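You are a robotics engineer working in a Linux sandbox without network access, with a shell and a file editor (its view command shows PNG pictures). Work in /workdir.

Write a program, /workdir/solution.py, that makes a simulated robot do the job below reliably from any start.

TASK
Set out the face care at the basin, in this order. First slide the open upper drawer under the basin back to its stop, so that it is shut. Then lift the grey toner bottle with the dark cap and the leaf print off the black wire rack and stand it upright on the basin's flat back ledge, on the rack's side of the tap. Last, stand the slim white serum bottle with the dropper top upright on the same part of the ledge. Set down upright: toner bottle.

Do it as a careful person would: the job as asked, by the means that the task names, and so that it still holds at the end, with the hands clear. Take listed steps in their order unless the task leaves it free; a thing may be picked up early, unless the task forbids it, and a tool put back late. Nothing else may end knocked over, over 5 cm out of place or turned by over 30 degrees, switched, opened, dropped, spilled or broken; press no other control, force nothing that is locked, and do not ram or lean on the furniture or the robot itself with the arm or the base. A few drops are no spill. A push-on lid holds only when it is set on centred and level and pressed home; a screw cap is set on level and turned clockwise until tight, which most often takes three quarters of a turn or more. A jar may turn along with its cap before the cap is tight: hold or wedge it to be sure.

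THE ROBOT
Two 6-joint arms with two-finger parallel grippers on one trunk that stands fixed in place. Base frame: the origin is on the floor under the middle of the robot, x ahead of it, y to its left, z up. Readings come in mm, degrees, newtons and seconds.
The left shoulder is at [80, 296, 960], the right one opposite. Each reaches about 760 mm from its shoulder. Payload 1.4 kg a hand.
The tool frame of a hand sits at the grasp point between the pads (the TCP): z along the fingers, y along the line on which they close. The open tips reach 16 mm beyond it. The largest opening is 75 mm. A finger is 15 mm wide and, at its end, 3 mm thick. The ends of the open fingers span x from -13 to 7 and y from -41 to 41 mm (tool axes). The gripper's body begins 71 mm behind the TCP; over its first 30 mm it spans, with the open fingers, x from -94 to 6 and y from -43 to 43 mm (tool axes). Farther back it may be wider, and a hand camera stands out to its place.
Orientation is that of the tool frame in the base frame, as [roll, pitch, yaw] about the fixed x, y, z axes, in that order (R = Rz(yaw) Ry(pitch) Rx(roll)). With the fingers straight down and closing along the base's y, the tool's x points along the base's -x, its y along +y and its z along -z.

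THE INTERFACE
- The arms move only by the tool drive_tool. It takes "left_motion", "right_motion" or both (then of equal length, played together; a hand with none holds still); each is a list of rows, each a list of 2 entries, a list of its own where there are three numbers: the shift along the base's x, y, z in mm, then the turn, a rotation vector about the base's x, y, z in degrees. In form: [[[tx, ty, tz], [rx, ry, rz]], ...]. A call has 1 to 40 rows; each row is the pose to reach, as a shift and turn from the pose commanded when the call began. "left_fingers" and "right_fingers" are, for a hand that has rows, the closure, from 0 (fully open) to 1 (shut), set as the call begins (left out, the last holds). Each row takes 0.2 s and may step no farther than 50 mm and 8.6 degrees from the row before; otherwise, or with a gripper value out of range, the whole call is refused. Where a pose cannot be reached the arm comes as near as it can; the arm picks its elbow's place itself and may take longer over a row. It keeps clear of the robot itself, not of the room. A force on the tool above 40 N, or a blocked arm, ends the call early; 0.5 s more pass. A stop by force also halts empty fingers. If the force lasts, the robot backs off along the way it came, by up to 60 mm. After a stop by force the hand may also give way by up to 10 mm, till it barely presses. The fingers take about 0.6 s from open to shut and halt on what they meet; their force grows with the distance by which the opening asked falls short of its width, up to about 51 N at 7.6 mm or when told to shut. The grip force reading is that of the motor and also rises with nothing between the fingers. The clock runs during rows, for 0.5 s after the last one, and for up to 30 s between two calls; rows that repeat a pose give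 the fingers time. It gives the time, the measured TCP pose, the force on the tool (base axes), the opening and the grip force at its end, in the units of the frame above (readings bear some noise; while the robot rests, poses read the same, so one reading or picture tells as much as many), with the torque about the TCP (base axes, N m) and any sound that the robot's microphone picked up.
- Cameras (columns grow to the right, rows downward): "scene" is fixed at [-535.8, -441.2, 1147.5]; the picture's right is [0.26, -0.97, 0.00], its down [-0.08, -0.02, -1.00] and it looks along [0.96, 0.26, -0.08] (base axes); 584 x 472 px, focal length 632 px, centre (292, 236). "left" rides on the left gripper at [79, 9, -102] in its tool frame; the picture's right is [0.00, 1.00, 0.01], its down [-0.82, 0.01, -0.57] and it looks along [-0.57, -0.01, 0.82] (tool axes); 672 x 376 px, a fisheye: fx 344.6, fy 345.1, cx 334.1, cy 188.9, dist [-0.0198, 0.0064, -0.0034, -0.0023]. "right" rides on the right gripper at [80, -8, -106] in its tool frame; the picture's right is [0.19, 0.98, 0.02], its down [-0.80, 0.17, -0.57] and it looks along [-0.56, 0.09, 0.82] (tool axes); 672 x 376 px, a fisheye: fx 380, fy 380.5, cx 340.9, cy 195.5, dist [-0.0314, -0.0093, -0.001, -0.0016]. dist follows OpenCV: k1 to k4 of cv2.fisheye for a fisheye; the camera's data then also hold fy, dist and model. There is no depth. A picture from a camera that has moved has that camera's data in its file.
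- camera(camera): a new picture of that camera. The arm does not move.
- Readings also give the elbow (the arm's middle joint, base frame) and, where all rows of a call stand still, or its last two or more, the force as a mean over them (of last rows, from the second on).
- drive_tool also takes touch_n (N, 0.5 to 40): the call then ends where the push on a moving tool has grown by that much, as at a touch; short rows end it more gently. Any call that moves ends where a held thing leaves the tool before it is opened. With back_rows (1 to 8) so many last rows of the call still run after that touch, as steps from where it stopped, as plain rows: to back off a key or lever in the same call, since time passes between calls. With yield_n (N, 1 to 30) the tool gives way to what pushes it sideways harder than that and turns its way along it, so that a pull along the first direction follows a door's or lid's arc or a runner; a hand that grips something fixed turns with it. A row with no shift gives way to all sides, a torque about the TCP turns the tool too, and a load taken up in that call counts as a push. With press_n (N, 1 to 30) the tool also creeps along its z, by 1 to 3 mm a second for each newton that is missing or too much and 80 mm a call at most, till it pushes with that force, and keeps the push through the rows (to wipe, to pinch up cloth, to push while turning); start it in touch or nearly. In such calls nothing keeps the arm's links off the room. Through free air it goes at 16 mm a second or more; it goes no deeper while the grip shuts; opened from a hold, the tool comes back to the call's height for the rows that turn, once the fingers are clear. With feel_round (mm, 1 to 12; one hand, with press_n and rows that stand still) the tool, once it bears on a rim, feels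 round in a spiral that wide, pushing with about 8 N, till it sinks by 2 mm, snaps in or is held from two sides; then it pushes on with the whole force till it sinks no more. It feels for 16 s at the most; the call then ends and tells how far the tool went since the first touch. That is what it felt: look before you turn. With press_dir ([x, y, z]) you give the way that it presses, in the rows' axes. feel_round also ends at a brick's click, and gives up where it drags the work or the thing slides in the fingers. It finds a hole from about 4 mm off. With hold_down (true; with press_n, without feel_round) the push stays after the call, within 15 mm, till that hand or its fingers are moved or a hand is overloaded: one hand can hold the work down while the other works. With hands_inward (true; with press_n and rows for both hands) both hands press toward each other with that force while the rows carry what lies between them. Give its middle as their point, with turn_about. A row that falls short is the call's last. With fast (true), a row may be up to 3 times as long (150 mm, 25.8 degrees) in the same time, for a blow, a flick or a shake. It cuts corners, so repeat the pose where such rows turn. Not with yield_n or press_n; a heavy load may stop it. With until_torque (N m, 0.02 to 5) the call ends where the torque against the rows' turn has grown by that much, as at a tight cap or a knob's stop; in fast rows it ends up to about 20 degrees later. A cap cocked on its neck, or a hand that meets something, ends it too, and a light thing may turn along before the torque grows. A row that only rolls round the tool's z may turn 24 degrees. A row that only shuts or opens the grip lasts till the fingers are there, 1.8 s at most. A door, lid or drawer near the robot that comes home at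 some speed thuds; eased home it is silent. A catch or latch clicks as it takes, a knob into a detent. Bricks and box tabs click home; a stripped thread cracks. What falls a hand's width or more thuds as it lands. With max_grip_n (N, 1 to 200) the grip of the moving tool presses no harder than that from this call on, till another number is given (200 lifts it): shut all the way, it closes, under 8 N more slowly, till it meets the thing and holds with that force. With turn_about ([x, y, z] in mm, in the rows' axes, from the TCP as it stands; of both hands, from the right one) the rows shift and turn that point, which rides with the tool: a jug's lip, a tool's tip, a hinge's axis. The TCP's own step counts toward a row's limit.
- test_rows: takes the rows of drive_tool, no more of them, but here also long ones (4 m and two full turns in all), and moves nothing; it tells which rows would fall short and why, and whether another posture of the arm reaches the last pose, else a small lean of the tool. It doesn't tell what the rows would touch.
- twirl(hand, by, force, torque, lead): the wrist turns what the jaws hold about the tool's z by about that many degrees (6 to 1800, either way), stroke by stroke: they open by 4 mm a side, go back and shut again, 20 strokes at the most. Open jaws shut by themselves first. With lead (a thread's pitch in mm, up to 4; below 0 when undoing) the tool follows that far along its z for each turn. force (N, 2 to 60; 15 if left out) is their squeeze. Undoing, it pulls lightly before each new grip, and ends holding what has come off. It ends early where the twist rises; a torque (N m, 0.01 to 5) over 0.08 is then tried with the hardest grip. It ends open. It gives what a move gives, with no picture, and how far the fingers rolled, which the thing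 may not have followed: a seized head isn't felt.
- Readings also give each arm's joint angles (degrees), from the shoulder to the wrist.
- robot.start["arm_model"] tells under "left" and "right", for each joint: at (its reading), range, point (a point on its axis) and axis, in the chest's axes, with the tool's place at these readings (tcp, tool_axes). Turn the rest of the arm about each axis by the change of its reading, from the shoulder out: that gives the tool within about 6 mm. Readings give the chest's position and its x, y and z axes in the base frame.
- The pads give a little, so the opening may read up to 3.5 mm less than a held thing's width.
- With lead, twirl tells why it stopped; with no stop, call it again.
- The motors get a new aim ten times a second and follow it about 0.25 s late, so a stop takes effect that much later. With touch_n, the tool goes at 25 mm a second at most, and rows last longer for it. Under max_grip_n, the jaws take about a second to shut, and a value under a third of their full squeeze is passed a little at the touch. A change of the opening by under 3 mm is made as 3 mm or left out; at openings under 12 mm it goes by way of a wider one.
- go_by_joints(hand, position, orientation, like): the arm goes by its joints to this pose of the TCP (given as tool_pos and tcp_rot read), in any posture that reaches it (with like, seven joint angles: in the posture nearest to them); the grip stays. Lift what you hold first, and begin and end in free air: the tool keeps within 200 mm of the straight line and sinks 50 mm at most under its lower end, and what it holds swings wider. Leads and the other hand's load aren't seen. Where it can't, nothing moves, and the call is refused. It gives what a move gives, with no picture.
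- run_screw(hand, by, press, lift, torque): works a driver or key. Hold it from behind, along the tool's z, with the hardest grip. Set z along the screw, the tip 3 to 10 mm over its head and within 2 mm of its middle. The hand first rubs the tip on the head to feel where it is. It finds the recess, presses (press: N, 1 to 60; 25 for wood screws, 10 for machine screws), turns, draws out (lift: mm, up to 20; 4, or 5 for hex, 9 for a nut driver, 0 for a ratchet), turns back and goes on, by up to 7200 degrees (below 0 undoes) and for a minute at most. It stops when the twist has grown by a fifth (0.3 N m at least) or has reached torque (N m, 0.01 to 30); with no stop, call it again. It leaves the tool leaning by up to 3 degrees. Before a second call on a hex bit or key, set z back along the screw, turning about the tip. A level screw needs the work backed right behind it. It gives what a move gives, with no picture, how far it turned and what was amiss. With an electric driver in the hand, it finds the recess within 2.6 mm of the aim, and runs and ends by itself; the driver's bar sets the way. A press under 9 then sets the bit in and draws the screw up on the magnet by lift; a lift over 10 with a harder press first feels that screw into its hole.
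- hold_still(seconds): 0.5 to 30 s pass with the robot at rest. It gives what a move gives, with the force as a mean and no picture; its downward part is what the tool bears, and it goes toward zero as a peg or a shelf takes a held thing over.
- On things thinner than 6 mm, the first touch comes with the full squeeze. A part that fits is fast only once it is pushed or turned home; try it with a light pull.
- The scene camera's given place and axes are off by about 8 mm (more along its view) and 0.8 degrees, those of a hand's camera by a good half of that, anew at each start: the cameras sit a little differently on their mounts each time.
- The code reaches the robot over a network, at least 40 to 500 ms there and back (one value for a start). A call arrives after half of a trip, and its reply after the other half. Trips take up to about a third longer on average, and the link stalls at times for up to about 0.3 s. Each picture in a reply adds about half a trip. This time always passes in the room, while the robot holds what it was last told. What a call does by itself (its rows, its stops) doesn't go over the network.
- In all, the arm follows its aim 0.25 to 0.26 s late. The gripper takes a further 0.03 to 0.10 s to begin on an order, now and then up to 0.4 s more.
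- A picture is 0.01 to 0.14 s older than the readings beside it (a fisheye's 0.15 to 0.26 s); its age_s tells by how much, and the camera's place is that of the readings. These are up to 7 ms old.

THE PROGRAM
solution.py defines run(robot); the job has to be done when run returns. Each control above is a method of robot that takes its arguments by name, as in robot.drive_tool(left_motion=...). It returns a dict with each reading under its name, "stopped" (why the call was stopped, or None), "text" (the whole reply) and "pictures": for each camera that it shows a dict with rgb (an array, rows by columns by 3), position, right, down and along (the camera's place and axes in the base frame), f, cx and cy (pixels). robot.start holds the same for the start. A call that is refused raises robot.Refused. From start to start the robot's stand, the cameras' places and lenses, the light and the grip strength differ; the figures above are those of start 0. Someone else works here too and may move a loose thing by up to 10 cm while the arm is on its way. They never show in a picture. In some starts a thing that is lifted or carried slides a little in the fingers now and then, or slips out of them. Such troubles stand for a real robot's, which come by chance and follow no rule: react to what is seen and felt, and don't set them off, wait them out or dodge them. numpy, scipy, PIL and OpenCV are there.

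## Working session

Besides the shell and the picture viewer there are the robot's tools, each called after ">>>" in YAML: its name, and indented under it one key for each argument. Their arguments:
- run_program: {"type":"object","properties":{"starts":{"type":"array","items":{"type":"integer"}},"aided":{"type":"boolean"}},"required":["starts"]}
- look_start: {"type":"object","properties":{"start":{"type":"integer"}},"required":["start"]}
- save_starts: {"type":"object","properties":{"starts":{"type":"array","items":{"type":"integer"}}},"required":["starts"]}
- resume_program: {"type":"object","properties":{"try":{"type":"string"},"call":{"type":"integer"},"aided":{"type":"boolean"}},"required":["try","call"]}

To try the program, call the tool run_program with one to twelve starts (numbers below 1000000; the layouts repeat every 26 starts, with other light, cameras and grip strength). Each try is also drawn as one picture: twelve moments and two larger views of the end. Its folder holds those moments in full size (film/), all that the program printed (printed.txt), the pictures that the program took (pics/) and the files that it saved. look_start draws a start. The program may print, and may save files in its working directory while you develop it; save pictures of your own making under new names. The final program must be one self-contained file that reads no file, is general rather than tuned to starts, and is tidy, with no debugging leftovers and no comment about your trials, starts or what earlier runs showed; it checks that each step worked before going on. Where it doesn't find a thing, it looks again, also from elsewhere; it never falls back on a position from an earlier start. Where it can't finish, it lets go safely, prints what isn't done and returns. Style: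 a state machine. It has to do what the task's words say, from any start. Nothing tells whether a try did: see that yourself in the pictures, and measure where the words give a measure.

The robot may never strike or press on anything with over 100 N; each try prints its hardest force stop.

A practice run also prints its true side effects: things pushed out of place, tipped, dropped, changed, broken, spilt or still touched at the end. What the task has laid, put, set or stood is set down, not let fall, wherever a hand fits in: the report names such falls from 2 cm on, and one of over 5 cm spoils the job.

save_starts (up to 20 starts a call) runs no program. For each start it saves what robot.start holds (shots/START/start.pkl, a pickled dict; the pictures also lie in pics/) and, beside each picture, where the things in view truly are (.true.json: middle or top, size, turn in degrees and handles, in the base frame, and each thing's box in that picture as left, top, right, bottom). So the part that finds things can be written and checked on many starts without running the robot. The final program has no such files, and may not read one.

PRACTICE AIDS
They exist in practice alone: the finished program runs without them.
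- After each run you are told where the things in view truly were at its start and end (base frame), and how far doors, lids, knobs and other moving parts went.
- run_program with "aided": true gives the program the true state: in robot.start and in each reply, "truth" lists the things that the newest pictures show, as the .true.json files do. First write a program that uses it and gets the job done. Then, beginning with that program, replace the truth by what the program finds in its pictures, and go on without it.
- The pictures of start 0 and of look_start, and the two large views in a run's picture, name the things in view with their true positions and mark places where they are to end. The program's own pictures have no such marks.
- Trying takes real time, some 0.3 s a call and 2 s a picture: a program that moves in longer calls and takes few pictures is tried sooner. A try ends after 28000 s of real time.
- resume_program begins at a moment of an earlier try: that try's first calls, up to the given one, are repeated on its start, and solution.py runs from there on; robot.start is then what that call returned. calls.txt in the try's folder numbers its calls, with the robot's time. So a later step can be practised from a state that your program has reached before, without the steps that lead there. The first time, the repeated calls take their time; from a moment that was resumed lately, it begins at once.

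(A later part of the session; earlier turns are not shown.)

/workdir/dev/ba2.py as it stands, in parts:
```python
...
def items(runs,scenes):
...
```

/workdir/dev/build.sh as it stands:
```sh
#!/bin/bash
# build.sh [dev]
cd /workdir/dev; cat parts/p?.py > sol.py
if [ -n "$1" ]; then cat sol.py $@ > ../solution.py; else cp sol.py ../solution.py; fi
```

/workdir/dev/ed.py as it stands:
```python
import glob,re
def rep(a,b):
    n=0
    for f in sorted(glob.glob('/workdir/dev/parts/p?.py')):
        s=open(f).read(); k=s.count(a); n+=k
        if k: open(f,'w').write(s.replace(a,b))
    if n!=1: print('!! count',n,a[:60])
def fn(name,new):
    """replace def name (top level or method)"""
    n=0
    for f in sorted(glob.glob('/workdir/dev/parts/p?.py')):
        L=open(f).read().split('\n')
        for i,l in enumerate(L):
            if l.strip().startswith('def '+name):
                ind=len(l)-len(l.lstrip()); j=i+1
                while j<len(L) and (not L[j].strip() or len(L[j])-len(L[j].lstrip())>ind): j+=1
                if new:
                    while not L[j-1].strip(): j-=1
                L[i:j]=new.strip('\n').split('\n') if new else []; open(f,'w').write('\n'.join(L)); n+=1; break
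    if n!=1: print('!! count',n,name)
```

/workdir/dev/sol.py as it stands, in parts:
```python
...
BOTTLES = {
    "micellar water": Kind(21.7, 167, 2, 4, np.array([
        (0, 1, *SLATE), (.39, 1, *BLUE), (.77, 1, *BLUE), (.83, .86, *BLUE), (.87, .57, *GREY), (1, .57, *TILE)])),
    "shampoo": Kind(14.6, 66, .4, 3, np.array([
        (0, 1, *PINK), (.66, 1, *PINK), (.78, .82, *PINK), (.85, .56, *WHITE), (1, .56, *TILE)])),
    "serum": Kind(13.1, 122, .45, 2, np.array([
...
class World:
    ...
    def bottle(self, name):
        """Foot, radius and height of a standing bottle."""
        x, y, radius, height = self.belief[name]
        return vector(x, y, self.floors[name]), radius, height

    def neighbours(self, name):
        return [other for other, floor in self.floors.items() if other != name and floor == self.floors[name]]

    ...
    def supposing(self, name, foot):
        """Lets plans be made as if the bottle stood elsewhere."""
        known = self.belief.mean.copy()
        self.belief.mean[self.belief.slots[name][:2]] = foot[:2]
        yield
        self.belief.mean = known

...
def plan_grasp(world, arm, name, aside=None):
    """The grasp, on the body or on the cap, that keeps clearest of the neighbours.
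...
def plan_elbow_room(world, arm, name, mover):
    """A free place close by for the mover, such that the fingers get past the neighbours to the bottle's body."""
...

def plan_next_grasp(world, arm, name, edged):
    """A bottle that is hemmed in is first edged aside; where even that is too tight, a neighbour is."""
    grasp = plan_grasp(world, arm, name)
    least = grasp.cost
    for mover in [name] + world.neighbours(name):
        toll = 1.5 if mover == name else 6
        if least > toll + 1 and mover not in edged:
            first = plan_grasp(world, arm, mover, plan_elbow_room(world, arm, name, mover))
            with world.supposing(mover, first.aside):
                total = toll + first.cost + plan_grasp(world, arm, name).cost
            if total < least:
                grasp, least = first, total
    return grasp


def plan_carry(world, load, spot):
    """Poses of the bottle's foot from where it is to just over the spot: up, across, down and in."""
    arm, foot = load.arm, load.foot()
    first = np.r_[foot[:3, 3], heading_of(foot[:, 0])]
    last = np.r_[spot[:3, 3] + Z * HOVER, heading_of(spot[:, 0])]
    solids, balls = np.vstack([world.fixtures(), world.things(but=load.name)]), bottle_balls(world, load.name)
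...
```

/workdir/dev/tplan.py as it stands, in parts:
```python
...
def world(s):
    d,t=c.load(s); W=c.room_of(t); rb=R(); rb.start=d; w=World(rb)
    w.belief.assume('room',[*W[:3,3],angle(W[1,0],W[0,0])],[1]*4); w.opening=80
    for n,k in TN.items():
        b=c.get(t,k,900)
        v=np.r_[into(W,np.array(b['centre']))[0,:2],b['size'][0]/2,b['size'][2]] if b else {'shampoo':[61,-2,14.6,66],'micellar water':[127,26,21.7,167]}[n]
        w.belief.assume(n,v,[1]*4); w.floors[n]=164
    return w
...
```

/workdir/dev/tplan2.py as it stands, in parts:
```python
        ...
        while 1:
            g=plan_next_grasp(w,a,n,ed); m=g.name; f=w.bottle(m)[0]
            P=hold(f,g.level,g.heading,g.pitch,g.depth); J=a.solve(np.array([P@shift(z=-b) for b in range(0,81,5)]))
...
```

>>> run_program:
  starts: [9,19,17,4,15,2]
  aided: true

```text
start 9: the program ran to its end; ended at 208 s after 87 calls; force stops 0; side effects: none; picture: runs/013_start9/film.png
truly, at the start (base frame, mm): upper vanity drawer middle [687.0, 90.0, 595.0], slid to 80.0 (shut 0.0, open 290.0); face toner bottle middle [777.0, -354.0, 1068.0], turned -154.0 degrees; basin ledge top [806.0, -264.0, 843.0], turned -134.0 degrees; face serum bottle middle [690.0, -379.0, 1066.0], turned -152.0 degrees; face cleanser bottle pump middle [395.0, -331.0, 695.0], slid to -0.0 (shut 0.0, open 14.0); hair oil bottle pump middle [462.0, -377.0, 703.0], slid to -0.0 (shut 0.0, open 14.0); pothos vine middle [607.0, -412.0, 830.0], turned to 0.0 degrees (shut -25.0, open 25.0); hair mask jar middle [421.0, -259.0, 608.0], turned -164.0 degrees; door handle middle [582.0, 476.0, 1013.0], turned to -0.0 degrees (shut 0.0, open 40.0); face cleanser pump bottle middle [397.0, -335.0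, 606.0], turned -164.0 degrees; hair oil pump bottle middle [463.0, -381.0, 610.0], turned -174.0 degrees; self tan tube middle [520.0, -270.0, 626.0], turned -159.0 degrees; mascara middle [500.0, -342.0, 602.0], turned -134.0 degrees; hand cream tube middle [316.0, -333.0, 599.0], turned -164.0 degrees; face toner bottle middle [450.0, -194.0, 610.0], turned -164.0 degrees; night cream jar middle [347.0, -282.0, 575.0], turned -134.0 degrees
truly, at the end (base frame, mm): upper vanity drawer middle [745.0, 35.0, 595.0], slid to 0.1 (shut 0.0, open 290.0); face toner bottle middle [811.0, -228.0, 904.0], turned -137.0 degrees; basin ledge top [806.0, -264.0, 843.0], turned -134.0 degrees; face serum bottle middle [758.0, -292.0, 902.0], turned -110.0 degrees; travel shampoo bottle middle [770.0, -306.0, 1041.0], turned -135.0 degrees; micellar water bottle middle [736.0, -378.0, 1087.0], turned -153.0 degrees; pothos vine middle [607.0, -412.0, 830.0], turned to 0.0 degrees (shut -25.0, open 25.0); basin plug middle [818.0, -36.0, 781.0], slid to -0.0 (shut 0.0, open 18.0); basin mixer collar middle [928.0, -137.0, 955.0], turned to 90.0 degrees (shut 0.0, open 90.0); basin tap lever middle [929.0, -135.0, 982.0], turned to -0.0 degrees (shut 0.0, open 25.0); pothos vine middle [609.0, -412.0, 1098.0], turned to 0.0 degrees (shut -25.0, open 25.0); door handle middle [582.0, 476.0, 1013.0], turned to -0.0 degrees (shut 0.0, open 40.0); hair oil bottle pump middle [462.0, -377.0, 703.0], slid to -0.0 (shut 0.0, open 14.0); self tan tube middle [520.0, -270.0, 626.0], turned -159.0 degrees; hand cream tube middle [768.0, -210.0, 595.0], turned -135.0 degrees; roll-on middle [806.0, -171.0, 592.0], turned -157.0 degrees
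truly, parts that move: upper vanity drawer slides from 0 (shut) to 290 (open) mm: 80 at the start, 0.1 to 80 on the way, 0.1 at the end; face cleanser bottle pump slides from 0 (shut) to 14 (open) mm: -0 at the start, -0 to -0 on the way, -0 at the end; hair oil bottle pump slides from 0 (shut) to 14 (open) mm: -0 at the start, -0 to -0 on the way, -0 at the end; pothos vine turns from -25 (shut) to 25 (open) degrees: 0 at the start, 0 to 0 on the way, 0 at the end; door handle turns from 0 (shut) to 40 (open) degrees: -0 at the start, -0 to -0 on the way, -0 at the end; pothos vine turns from -25 (shut) to 25 (open) degrees: 0 at the start, 0 to 0 on the way, 0 at the end; pothos vine turns from -25 (shut) to 25 (open) degrees: 0 at the start, 0 to 0 on the way, 0 at the end; pothos vine turns from -25 (shut) to 25 (open) degrees: -0 at the start, -0 to -0 on the way, -0 at the end
The job is done.

start 19: the program ran to its end; ended at 213 s after 96 calls; force stops 0; side effects: none; picture: runs/013_start19/film.png
truly, at the start (base frame, mm): upper vanity drawer middle [669.0, 86.0, 605.0], slid to 80.0 (shut 0.0, open 290.0); face toner bottle middle [777.0, -355.0, 1078.0], turned -151.0 degrees; basin ledge top [803.0, -262.0, 853.0], turned -131.0 degrees; face serum bottle middle [701.0, -388.0, 1078.0], turned -150.0 degrees; face cleanser bottle pump middle [395.0, -346.0, 706.0], slid to -0.0 (shut 0.0, open 14.0); hair oil bottle pump middle [464.0, -390.0, 714.0], slid to -0.0 (shut 0.0, open 14.0); pothos vine middle [610.0, -418.0, 841.0], turned to 0.0 degrees (shut -25.0, open 25.0); door handle middle [548.0, 467.0, 1024.0], turned to -0.0 degrees (shut 0.0, open 40.0); hair mask jar middle [418.0, -274.0, 617.0], turned -161.0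 degrees; face cleanser pump bottle middle [397.0, -351.0, 616.0], turned -161.0 degrees; self tan tube middle [518.0, -281.0, 638.0], turned -156.0 degrees; face toner bottle middle [445.0, -208.0, 621.0], turned -161.0 degrees; hair oil pump bottle middle [465.0, -394.0, 620.0], turned -171.0 degrees; hand cream tube middle [316.0, -352.0, 613.0], turned -161.0 degrees; mascara middle [501.0, -354.0, 607.0], turned -131.0 degrees; night cream jar middle [345.0, -300.0, 584.0], turned -131.0 degrees
truly, at the end (base frame, mm): upper vanity drawer middle [729.0, 34.0, 605.0], slid to -0.0 (shut 0.0, open 290.0); face toner bottle middle [805.0, -226.0, 913.0], turned -136.0 degrees; basin ledge top [803.0, -262.0, 853.0], turned -131.0 degrees; face serum bottle middle [757.0, -292.0, 913.0], turned -106.0 degrees; travel shampoo bottle middle [761.0, -310.0, 1050.0], turned 166.0 degrees; micellar water bottle middle [747.0, -386.0, 1101.0], turned -150.0 degrees; pothos vine middle [610.0, -418.0, 841.0], turned to 0.0 degrees (shut -25.0, open 25.0); pothos vine middle [612.0, -418.0, 1109.0], turned to 0.0 degrees (shut -25.0, open 25.0); door handle middle [548.0, 467.0, 1024.0], turned to -0.0 degrees (shut 0.0, open 40.0); basin mixer collar middle [919.0, -131.0, 965.0], turned to 90.0 degrees (shut 0.0, open 90.0); basin tap lever middle [920.0, -128.0, 993.0], turned to -0.0 degrees (shut 0.0, open 25.0); basin plug middle [805.0, -35.0, 792.0], slid to -0.0 (shut 0.0, open 18.0); hair oil bottle pump middle [464.0, -390.0, 714.0], slid to -0.0 (shut 0.0, open 14.0); self tan tube middle [518.0, -281.0, 638.0], turned -156.0 degrees; hand cream tube middle [757.0, -206.0, 610.0], turned -132.0 degrees; face cleanser bottle pump middle [395.0, -346.0, 706.0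], slid to -0.0 (shut 0.0, open 14.0)
truly, parts that move: upper vanity drawer slides from 0 (shut) to 290 (open) mm: 80 at the start, 0 to 80 on the way, -0 at the end; face cleanser bottle pump slides from 0 (shut) to 14 (open) mm: -0 at the start, -0 to -0 on the way, -0 at the end; hair oil bottle pump slides from 0 (shut) to 14 (open) mm: -0 at the start, -0 to -0 on the way, -0 at the end; pothos vine turns from -25 (shut) to 25 (open) degrees: 0 at the start, 0 to 0 on the way, 0 at the end; door handle turns from 0 (shut) to 40 (open) degrees: -0 at the start, -0 to -0 on the way, -0 at the end; pothos vine turns from -25 (shut) to 25 (open) degrees: 0 at the start, 0 to 0 on the way, 0 at the end; pothos vine turns from -25 (shut) to 25 (open) degrees: 0 at the start, 0 to 0 on the way, 0 at the end; pothos vine turns from -25 (shut) to 25 (open) degrees: -0 at the start, -0 to -0 on the way, -0 at the end
The job is done.

start 17: the program ran to its end; ended at 216 s after 91 calls; force stops 0; side effects: none; picture: runs/013_start17/film.png
truly, at the start (base frame, mm): upper vanity drawer middle [639.0, 34.0, 604.0], slid to 80.0 (shut 0.0, open 290.0); face toner bottle middle [751.0, -405.0, 1074.0], turned -153.0 degrees; basin ledge top [776.0, -313.0, 852.0], turned -131.0 degrees; face serum bottle middle [668.0, -435.0, 1076.0], turned -139.0 degrees; face cleanser bottle pump middle [370.0, -401.0, 704.0], slid to -0.0 (shut 0.0, open 14.0); door handle middle [514.0, 414.0, 1022.0], turned to -0.0 degrees (shut 0.0, open 40.0); hair oil bottle pump middle [439.0, -444.0, 712.0], slid to -0.0 (shut 0.0, open 14.0); pothos vine middle [585.0, -471.0, 839.0], turned to 0.0 degrees (shut -25.0, open 25.0); face toner bottle middle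 [417.0, -262.0, 627.0], turned -161.0 degrees; hair mask jar middle [391.0, -328.0, 612.0], turned -161.0 degrees; self tan tube middle [491.0, -334.0, 642.0], turned -156.0 degrees; face cleanser pump bottle middle [371.0, -406.0, 614.0], turned -161.0 degrees; mascara middle [475.0, -407.0, 608.0], turned -131.0 degrees; hair oil pump bottle middle [440.0, -448.0, 618.0], turned -171.0 degrees; night cream jar middle [318.0, -355.0, 584.0], turned -131.0 degrees; hand cream tube middle [291.0, -408.0, 607.0], turned -161.0 degrees
truly, at the end (base frame, mm): upper vanity drawer middle [700.0, -18.0, 604.0], slid to -0.0 (shut 0.0, open 290.0); face toner bottle middle [782.0, -268.0, 909.0], turned -133.0 degrees; basin ledge top [776.0, -313.0, 852.0], turned -131.0 degrees; face serum bottle middle [730.0, -344.0, 911.0], turned -91.0 degrees; travel shampoo bottle middle [740.0, -357.0, 1049.0], turned -179.0 degrees; door handle middle [514.0, 414.0, 1022.0], turned to -0.0 degrees (shut 0.0, open 40.0); micellar water bottle middle [714.0, -431.0, 1102.0], turned -151.0 degrees; pothos vine middle [587.0, -471.0, 1107.0], turned to 0.0 degrees (shut -25.0, open 25.0); pothos vine middle [585.0, -471.0, 839.0], turned to 0.0 degrees (shut -25.0, open 25.0); basin mixer collar middle [891.0, -180.0, 964.0], turned to 90.0 degrees (shut 0.0, open 90.0); basin tap lever middle [892.0, -178.0, 991.0], turned to -0.0 degrees (shut 0.0, open 25.0); basin plug middle [776.0, -85.0, 790.0], slid to -0.0 (shut 0.0, open 18.0); oak door middle [330.0, 630.0, 1000.0], turned to 9.0 degrees (shut 0.0, open 100.0); hair oil bottle pump middle [439.0, -444.0, 712.0], slid to -0.0 (shut 0.0, open 14.0); self tan tube middle [491.0, -334.0, 642.0], turned -156.0 degrees;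 hand cream tube middle [727.0, -255.0, 613.0], turned -132.0 degrees
truly, parts that move: upper vanity drawer slides from 0 (shut) to 290 (open) mm: 80 at the start, -0 to 80 on the way, -0 at the end; face cleanser bottle pump slides from 0 (shut) to 14 (open) mm: -0 at the start, -0 to -0 on the way, -0 at the end; door handle turns from 0 (shut) to 40 (open) degrees: -0 at the start, -0 to -0 on the way, -0 at the end; hair oil bottle pump slides from 0 (shut) to 14 (open) mm: -0 at the start, -0 to -0 on the way, -0 at the end; pothos vine turns from -25 (shut) to 25 (open) degrees: 0 at the start, 0 to 0 on the way, 0 at the end; pothos vine turns from -25 (shut) to 25 (open) degrees: 0 at the start, 0 to 0 on the way, 0 at the end; pothos vine turns from -25 (shut) to 25 (open) degrees: 0 at the start, 0 to 0 on the way, 0 at the end; oak door turns from 0 (shut) to 100 (open) degrees: 9 at the start, 9 to 9 on the way, 9 at the end
The job is done.

start 4: the program ran to its end; ended at 309 s after 127 calls; force stops 0; side effects: none; picture: runs/013_start4/film.png
truly, at the start (base frame, mm): upper vanity drawer middle [634.0, 159.0, 597.0], slid to 80.0 (shut 0.0, open 290.0); face toner bottle middle [691.0, -290.0, 1069.0], turned -158.0 degrees; basin ledge top [727.0, -203.0, 845.0], turned -138.0 degrees; face serum bottle middle [602.0, -318.0, 1069.0], turned -149.0 degrees; hair oil bottle pump middle [376.0, -291.0, 706.0], slid to -0.0 (shut 0.0, open 14.0); face cleanser bottle pump middle [312.0, -240.0, 698.0], slid to -0.0 (shut 0.0, open 14.0); pothos vine middle [518.0, -336.0, 832.0], turned to 0.0 degrees (shut -25.0, open 25.0); toothpaste tube middle [233.0, -351.0, 626.0], turned 152.0 degrees; hair oil pump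 bottle middle [376.0, -296.0, 612.0], turned -178.0 degrees; face cleanser pump bottle middle [313.0, -244.0, 608.0], turned -168.0 degrees; hair mask jar middle [343.0, -170.0, 613.0], turned -168.0 degrees; pothos vine middle [520.0, -336.0, 1101.0], turned to 0.0 degrees (shut -25.0, open 25.0); mascara middle [416.0, -259.0, 603.0], turned -138.0 degrees; hand cream tube middle [233.0, -236.0, 603.0], turned -168.0 degrees; lipstick middle [286.0, -384.0, 581.0], turned -138.0 degrees; self tan tube middle [441.0, -189.0, 629.0], turned -163.0 degrees
truly, at the end (base frame, mm): upper vanity drawer middle [688.0, 99.0, 597.0], slid to -0.0 (shut 0.0, open 290.0); face toner bottle middle [754.0, -162.0, 905.0], turned -141.0 degrees; basin ledge top [727.0, -203.0, 845.0], turned -138.0 degrees; face serum bottle middle [678.0, -228.0, 904.0], turned -105.0 degrees; travel shampoo bottle middle [677.0, -241.0, 1043.0], turned -128.0 degrees; micellar water bottle middle [650.0, -313.0, 1092.0], turned -165.0 degrees; pothos vine middle [518.0, -336.0, 832.0], turned to 0.0 degrees (shut -25.0, open 25.0); pothos vine middle [520.0, -336.0, 1101.0], turned to 0.0 degrees (shut -25.0, open 25.0); basin mixer collar middle [857.0, -86.0, 957.0], turned to 90.0 degrees (shut 0.0, open 90.0); basin tap lever middle [859.0, -84.0, 985.0], turned to -0.0 degrees (shut 0.0, open 25.0); basin plug middle [755.0, 23.0, 784.0], slid to -0.0 (shut 0.0, open 18.0); hair oil bottle pump middle [376.0, -291.0, 706.0], slid to -0.0 (shut 0.0, open 14.0); votive candle middle [704.0, -351.0, 1239.0], turned -152.0 degrees; sea shell middle [825.0, -215.0, 1227.0], turned 160.0 degrees; self tan tube middle [441.0, -189.0, 629.0], turned -163.0 degrees; face cleanser bottle pump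 middle [312.0, -240.0, 698.0], slid to -0.0 (shut 0.0, open 14.0)
truly, parts that move: upper vanity drawer slides from 0 (shut) to 290 (open) mm: 80 at the start, -0 to 80 on the way, -0 at the end; hair oil bottle pump slides from 0 (shut) to 14 (open) mm: -0 at the start, -0 to -0 on the way, -0 at the end; face cleanser bottle pump slides from 0 (shut) to 14 (open) mm: -0 at the start, -0 to -0 on the way, -0 at the end; pothos vine turns from -25 (shut) to 25 (open) degrees: 0 at the start, 0 to 0 on the way, 0 at the end; pothos vine turns from -25 (shut) to 25 (open) degrees: 0 at the start, 0 to 0 on the way, 0 at the end; door handle turns from 0 (shut) to 40 (open) degrees: -0 at the start, -0 to -0 on the way, -0 at the end; basin tap lever turns from 0 (shut) to 25 (open) degrees: -0 at the start, -0 to -0 on the way, -0 at the end; basin mixer collar turns from 0 (shut) to 90 (open) degrees: 90 at the start, 90 to 90 on the way, 90 at the end
The job is done.

start 15: the program ran to its end; ended at 269 s after 118 calls; force stops 0; side effects: none; picture: runs/013_start15/film.png
truly, at the start (base frame, mm): upper vanity drawer middle [418.0, 38.0, 611.0], slid to 80.0 (shut 0.0, open 290.0); face toner bottle middle [549.0, -397.0, 1083.0], turned -148.0 degrees; basin ledge top [569.0, -304.0, 859.0], turned -128.0 degrees; face serum bottle middle [475.0, -446.0, 1087.0], turned -163.0 degrees; pothos vine middle [385.0, -469.0, 846.0], turned to 0.0 degrees (shut -25.0, open 25.0); hair oil bottle pump middle [237.0, -448.0, 720.0], slid to -0.0 (shut 0.0, open 14.0); face cleanser bottle pump middle [166.0, -408.0, 712.0], slid to -0.0 (shut 0.0, open 14.0); self tan tube middle [285.0, -336.0, 647.0], turned -153.0 degrees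; door handle middle [278.0, 412.0, 1030.0], turned to -0.0 degrees (shut 0.0, open 40.0); face toner bottle middle [209.0, -267.0, 631.0], turned -158.0 degrees; travel shampoo bottle middle [530.0, -349.0, 1056.0], turned -109.0 degrees; hair mask jar middle [185.0, -334.0, 617.0], turned -158.0 degrees; mascara middle [272.0, -410.0, 614.0], turned -128.0 degrees; pothos vine middle [387.0, -469.0, 1114.0], turned to 0.0 degrees (shut -25.0, open 25.0); hair oil pump bottle middle [238.0, -452.0, 626.0], turned -168.0 degrees; micellar water bottle middle [508.0, -418.0, 1108.0], turned -147.0 degrees
truly, at the end (base frame, mm): upper vanity drawer middle [481.0, -12.0, 611.0], slid to -0.0 (shut 0.0, open 290.0); face toner bottle middle [604.0, -267.0, 918.0], turned -131.0 degrees; basin ledge top [569.0, -304.0, 859.0], turned -128.0 degrees; face serum bottle middle [527.0, -338.0, 922.0], turned -121.0 degrees; travel shampoo bottle middle [530.0, -349.0, 1056.0], turned -109.0 degrees; micellar water bottle middle [509.0, -418.0, 1108.0], turned -145.0 degrees; pothos vine middle [385.0, -469.0, 846.0], turned to 0.0 degrees (shut -25.0, open 25.0); pothos vine middle [387.0, -469.0, 1114.0], turned to 0.0 degrees (shut -25.0, open 25.0); door handle middle [278.0, 412.0, 1030.0], turned to -0.0 degrees (shut 0.0, open 40.0); basin mixer collar middle [679.0, -167.0, 971.0], turned to 90.0 degrees (shut 0.0, open 90.0); basin tap lever middle [680.0, -164.0, 998.0], turned to -0.0 degrees (shut 0.0, open 25.0); basin plug middle [560.0, -76.0, 798.0], slid to -0.0 (shut 0.0, open 18.0); hair oil bottle pump middle [237.0, -448.0, 720.0], slid to -0.0 (shut 0.0, open 14.0); self tan tube middle [285.0, -336.0, 647.0], turned -153.0 degrees; face cleanser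 bottle pump middle [166.0, -408.0, 712.0], slid to -0.0 (shut 0.0, open 14.0); sea shell middle [685.0, -318.0, 1241.0], turned 175.0 degrees
truly, parts that move: upper vanity drawer slides from 0 (shut) to 290 (open) mm: 80 at the start, -0 to 80 on the way, -0 at the end; pothos vine turns from -25 (shut) to 25 (open) degrees: 0 at the start, 0 to 0 on the way, 0 at the end; hair oil bottle pump slides from 0 (shut) to 14 (open) mm: -0 at the start, -0 to -0 on the way, -0 at the end; face cleanser bottle pump slides from 0 (shut) to 14 (open) mm: -0 at the start, -0 to -0 on the way, -0 at the end; door handle turns from 0 (shut) to 40 (open) degrees: -0 at the start, -0 to -0 on the way, -0 at the end; pothos vine turns from -25 (shut) to 25 (open) degrees: 0 at the start, 0 to 0 on the way, 0 at the end; basin plug slides from 0 (shut) to 18 (open) mm: -0 at the start, -0 to -0 on the way, -0 at the end; basin tap lever turns from 0 (shut) to 25 (open) degrees: -0 at the start, -0 to -0 on the way, -0 at the end
The job is done.

start 2: the program ran to its end; ended at 350 s after 140 calls; force stops 0; side effects: grey toner tipped; grey toner was dropped, not set down; picture: runs/013_start2/film.png
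truly, at the start (base frame, mm): upper vanity drawer middle [627.0, -63.0, 599.0], slid to 80.0 (shut 0.0, open 290.0); face toner bottle middle [654.0, -516.0, 1071.0], turned -162.0 degrees; basin ledge top [695.0, -430.0, 847.0], turned -142.0 degrees; face serum bottle middle [565.0, -535.0, 1075.0], turned -170.0 degrees; face cleanser bottle pump middle [280.0, -439.0, 700.0], slid to -0.0 (shut 0.0, open 14.0); pothos vine middle [478.0, -549.0, 834.0], turned to 0.0 degrees (shut -25.0, open 25.0); hair oil bottle pump middle [340.0, -494.0, 708.0], slid to -0.0 (shut 0.0, open 14.0); face toner bottle middle [353.0, -312.0, 625.0], turned -172.0 degrees; self tan tube middle [412.0, -397.0, 626.0], turned -167.0 degrees; hair mask jar middle [315.0, -371.0, 607.0], turned -172.0 degrees; door handle middle [578.0, 334.0, 1018.0], turned to -0.0 degrees (shut 0.0, open 40.0); oak door middle [438.0, 581.0, 995.0], turned to 9.0 degrees (shut 0.0, open 100.0); mascara middle [382.0, -465.0, 605.0], turned -142.0 degrees; face cleanser pump bottle middle [280.0, -444.0, 610.0], turned -172.0 degrees; travel shampoo bottle middle [649.0, -462.0, 1045.0], turned -180.0 degrees; pothos vine middle [480.0, -549.0, 1103.0], turned to 0.0 degrees (shut -25.0, open 25.0)
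truly, at the end (base frame, mm): upper vanity drawer middle [677.0, -126.0, 599.0], slid to -0.0 (shut 0.0, open 290.0); face toner bottle middle [660.0, -490.0, 868.0], turned -37.0 degrees; basin ledge top [695.0, -430.0, 847.0], turned -142.0 degrees; face serum bottle middle [565.0, -535.0, 1075.0], turned -170.0 degrees; travel shampoo bottle middle [649.0, -462.0, 1045.0], turned -180.0 degrees; pothos vine middle [480.0, -549.0, 1103.0], turned to 0.0 degrees (shut -25.0, open 25.0); pothos vine middle [478.0, -549.0, 834.0], turned to 0.0 degrees (shut -25.0, open 25.0); micellar water bottle middle [611.0, -533.0, 1095.0], turned -162.0 degrees; door handle middle [578.0, 334.0, 1018.0], turned to -0.0 degrees (shut 0.0, open 40.0); oak door middle [438.0, 581.0, 995.0], turned to 9.0 degrees (shut 0.0, open 100.0); hair oil bottle pump middle [340.0, -494.0, 708.0], slid to -0.0 (shut 0.0, open 14.0); basin mixer collar middle [834.0, -322.0, 959.0], turned to 90.0 degrees (shut 0.0, open 90.0); basin tap lever middle [835.0, -320.0, 987.0], turned to -0.0 degrees (shut 0.0, open 25.0); basin plug middle [739.0, -207.0, 786.0], slid to -0.0 (shut 0.0, open 18.0); face cleanser bottle pump middle [280.0, -439.0, 700.0], slid to -0.0 (shut 0.0, open 14.0); self tan tube middle [412.0, -397.0, 626.0], turned -167.0 degrees
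truly, parts that move: upper vanity drawer slides from 0 (shut) to 290 (open) mm: 80 at the start, -0 to 80 on the way, -0 at the end; face cleanser bottle pump slides from 0 (shut) to 14 (open) mm: -0 at the start, -0 to -0 on the way, -0 at the end; pothos vine turns from -25 (shut) to 25 (open) degrees: 0 at the start, 0 to 0 on the way, 0 at the end; hair oil bottle pump slides from 0 (shut) to 14 (open) mm: -0 at the start, -0 to -0 on the way, -0 at the end; door handle turns from 0 (shut) to 40 (open) degrees: -0 at the start, -0 to -0 on the way, -0 at the end; oak door turns from 0 (shut) to 100 (open) degrees: 9 at the start, 9 to 9 on the way, 9 at the end; pothos vine turns from -25 (shut) to 25 (open) degrees: 0 at the start, 0 to 0 on the way, 0 at the end; basin tap lever turns from 0 (shut) to 25 (open) degrees: -0 at the start, -0 to -0 on the way, -0 at the end
approach: the serum is no longer where it was
carry: the right arm was stopped: stopped in row 12 (right hand): the held thing left the tool; the commanded pose is now the measured one
find_bottles: the toner is not seen standing anywhere
find_bottles: the toner is not seen standing anywhere
find_bottles: the toner is not seen standing anywhere
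find_bottles: the toner is not seen standing anywhere
find_bottles: the toner is not seen standing anywhere
find_bottles: the toner is not seen standing anywhere
Not done: standing the toner on the ledge, standing the serum on the ledge
```

```bash
cd /workdir/dev && python3 sm.py 013; grep -h "grasp " ../runs/013_start9/out.txt; grep -h "locate" ../runs/013_start9/out.txt | head -4; grep -B8 -A3 "^recover" ../runs/013_start2/out.txt | head -27 | cut -c1-170
```

```text
== 013_start15
pushF9 
  | g21.6 e0.8 T(0.86,0.,0.) s0.6 ft[69.8 38.4 164.4] 
  | g37.5 T(0.29,0.,0.) l0.3 c0.6 T(0.80,0.,0.) s2.2 ft[-50. 1.3 -1.2] 
  | g24.4 T(0.85,0.1,0.1) l0.6 c0.7 T(0.74,0.1,0.1) s1.8 ft[52.1 -13. -1.8]
== 013_start17
pushF8 
  | g20.5 T(0.84,0.,0.) l1.3 lift{ton: 2} c3.4 T(0.86,0.,0.) s3.5 ft[-38.8 -21.1 -3.5] 
  | g24.4 T(0.92,0.,0.) l-0.4 c-0.1 T(0.82,0.,0.) s3.3 ft[53.9 -13.1 -3.3]
== 013_start19
pushF12 
  | g21.6 T(0.52,0.,0.) l c3.2 T(0.87,0.,0.) s0.9 ft[-30.1 -22.2 2.1] 
  | g24.4 T(0.80,0.3,-0.2) l1.5 c0.1 T(0.68,0.1,0.) s3.7 ft[52.9 -13.5 -2.6]
== 013_start2
pushF10 RECOVER 
  | g21.8 e-0.5 edge_{ton: 2} T(0.79,0.,0.) s ft[65.3 36.2 164. ] set_d{ton: 2} 
  | g38.4 T(0.00,0.,0.) l1.2 c-263.3 carry{ton: 90} RECOVER recov{ton: 90} find_{ton: 90} RECOVER recov{ton: 90} find_{ton: 90} RECOVER recov{ton: 90} find_{ton: 90} RECOVER recov{ton: 90} find_{ton: 90} RECOVER recov{ton: 90} find_{ton: 90} RECOVER recov{ton: 90} find_{ton: 90} RECOVER
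== 013_start4
pushF12 
  | g21.1 e-0.9 T(0.57,-1.1,0.6) s0.7 ft[62.9 37.5 163.9] 
  | g37.0 T(0.00,0.,0.) l c-0.3 T(0.83,-0.,0.1) s2.2 ft[-49.9 -11. -1.7] 
  | g24.1 T(0.83,0.,0.) l0.2 c0.8 T(0.77,0.,0.) s2.8 ft[53.4 -13.1 -1.8]
== 013_start9
pushF10 
  | g21.4 T(0.80,0.,0.) l-0.2 lift{ton: 2} c-1.6 T(0.80,0.,0.1) s-0.5 ft[-30.4 -21.2 0.5] 
  | g24.5 T(0.89,0.,0.) l0.5 c-1.1 T(0.65,0.,0.) s2.8 ft[53.6 -14.2 -0.8]
 grasp toner 20.27 None [111.1 21.4 29.4 19.8 96. -9. 9. ]
 grasp toner 12.95 [62.7 40.3 164. ] [111.1 21.4 29.4 19.8 104. -12. 9. ]
 grasp toner 17.13 None [111.1 21.4 33.4 19.8 110. -6. 9. ]
 grasp micellar water 1.05 [148.3 41.3 164. ] [150.1 24.1 41.7 19.4 90. -12. 9. ]
 grasp toner 15.35 None [111.1 21.4 39. 19.8 108. -6. 9. ]
 grasp shampoo 0.41 [88.7 -0. 164. ] [68.1 16.6 28.6 8.7 114. 3. 3. ]
 grasp toner 19.38 None [50.1 40.3 48.3 43. 92. -3. 9. ]
 grasp serum 0.49 [166.8 -1.5 164. ] [82. 16.4 28.4 16.1 88. 3. 3. ]
 grasp toner 20.27 None [111.1 21.4 29.4 19.8 96. -9. 9. ]
 grasp serum 2.54 None [44. 26.2 43.8 28.8 92. 0. 9. ]
 grasp serum 0.70 [163.3 -1.6 164. ] [44. 26.2 38.2 28.8 90. 9. 9. ]
 grasp serum 2.65 None [44. 26.2 38.2 28.8 94. 0. 9. ]
 locate micellar water 0.64 (([130.1, 28.2, 21.7, 160.2]), 164)
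 locate shampoo 0.73 (([55.2, 2.3, 14.6, 68. ]), 164)
 locate serum 0.66 (([162.7, -6. , 13.1, 118.2]), 164)
 locate toner 0.72 (([84.7, 40.5, 20.1, 121.7]), 164)
 grasp toner 0.63 None [47.5 41.1 58.7 43. 80. 9. 9. ]
approach
 29 t74 r 4 [52. -151.9 255.3 76.4 26.2 13.3] F [1 0 0] g 29.80 
 30 t80 r 26 [69.9 -43.1 271.7 79.7 3.2 -0.3] F [-3 2 1] g 29.80 
 v11 n 158 jump [0.4 -0.7 1.2] se[170. -19.6 13.3 125.4] to[84.4 40.2 20.6 118.3]
 like micellar water 0.56 0.79
 like shampoo 0.91 0.90
 like serum 0.11 0.93
recover
 32 t82 r 1 [69.6 -43.3 269.8 79.7 3.3 -0.4] F [2 -1 0] g 29.80 
 33 t85 r 11 [55.5 -121.7 272.5 79.8 3.5 -0.7] F [1 1 -1] g 29.80 
find_bottles
--
 v27 n 100 jump [0.2 0.2 0. ] se[167.2 1.4 13.7 125.8] to[64.8 41.4 20.8 118.6]
grip
 78 t172 r 4 [62.7 32.9 212.2 80.3 8.8 0.3] F [4 -5 0] g 38.40 
lift
 80 t176 r 6 [64.3 31.2 256.1 82.2 9.1 -0.3] F [7 -7 -5] g 38.40 foot [65.9 39.5 207.8] true[0.4 1.2 1.2] 
 v28 track 0.00 [0. 0. 0. 0. 0. 0.] 1068
carry
 82 t180 r 37 [-32.7 -0.5 273.2 110.1 6.7 1.2] F [0 0 0] g 0.00 tontilt 90 foot [-36.9 9.1 225.4] true[100.1 17.8 -263.3] stopped in row 12 (right hand): the held thing l
recover
 83 t181 r 1 [-32.7 -0.5 273.2 110.1 6.7 1.2] F [1 0 -1] g 0.00 tontilt 90 
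 84 t182 r 4 [-32.8 -0.6 273.2 110.1 6.7 1.2] F [2 0 0] g 49.40 tontilt 90 
 85 t185 r 11 [-5.9 -74.9 280. 110.2 7. 0.8] F [-6 5 3] g 49.40 tontilt 90 
--
 locate serum 0.66 (([168.5, 0.8, 13.1, 125.8]), 164)
```

View /workdir/runs/013_start2/film.png

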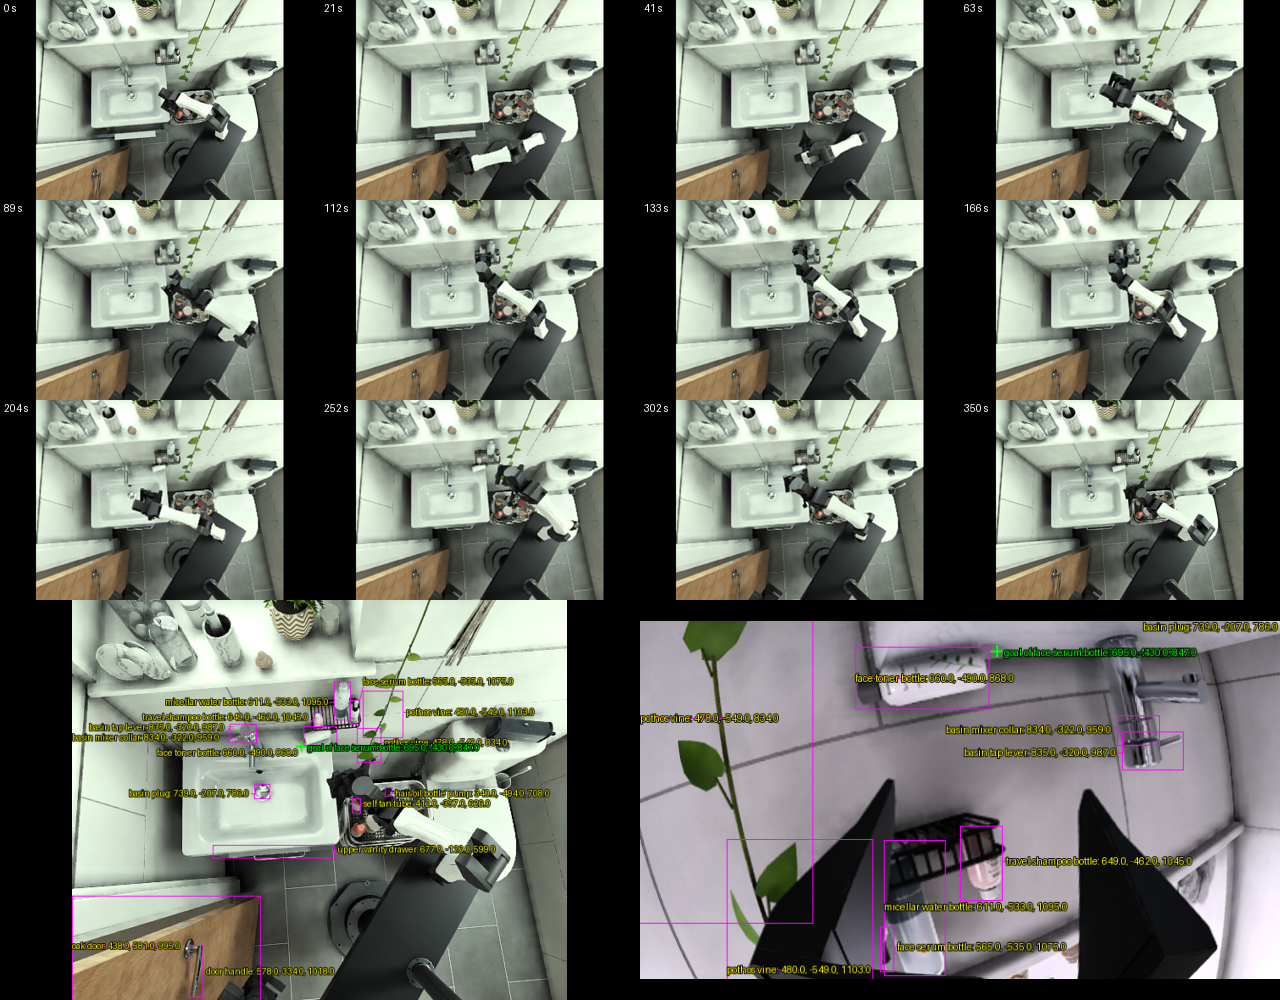

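```bash
cd /workdir/dev && python3 - <<'E'
from ed import *
fn('plan_next_grasp(','''
def plan_next_grasp(world, arm, name, edged):
    """A bottle that is hemmed in is first edged aside; where even that is too tight, its neighbours are."""
    def after_moving(mover=None, *more):
        if mover is None:
            return plan_grasp(world, arm, name)
        first = plan_grasp(world, arm, mover, plan_elbow_room(world, arm, name, mover))
        with world.supposing(mover, first.aside):
            return first._replace(cost=first.cost + toll(mover) + after_moving(*more).cost)

    def toll(mover):
        return 1.5 if mover == name else 4

    close = [other for other in world.neighbours(name) if norm(world.bottle(other)[0] - world.bottle(name)[0]) < 65]
    grasp = after_moving()
    for movers in [[name]] + [[other] for other in close] + [close] * (len(close) > 1):
        if grasp.cost > 1.5 * sum(map(toll, movers)) and not edged & set(movers):
            grasp = min(grasp, after_moving(*movers), key=lambda each: each.cost)
    return grasp
''')
rep("return [other for other, floor in self.floors.items() if other != name and floor == self.floors[name]]","return [other for other in BOTTLES if other != name and self.floors.get(other) == self.floors[name]]")
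E
./build.sh tail.py; python3 tplan2.py 17
```

```text
17 | T10.6 l106 h84 p-12 g8 c0,4,17 [-18  -4] T3.9 l46 h86 p-3 g12 c6,0,4 > 48,-11 h133 lift49 b0 a0 j12 | S5.0 l44 h88 p12 g8 c4,8,9 > -54,-30 h105 lift46 b17 a13 j13 24
```

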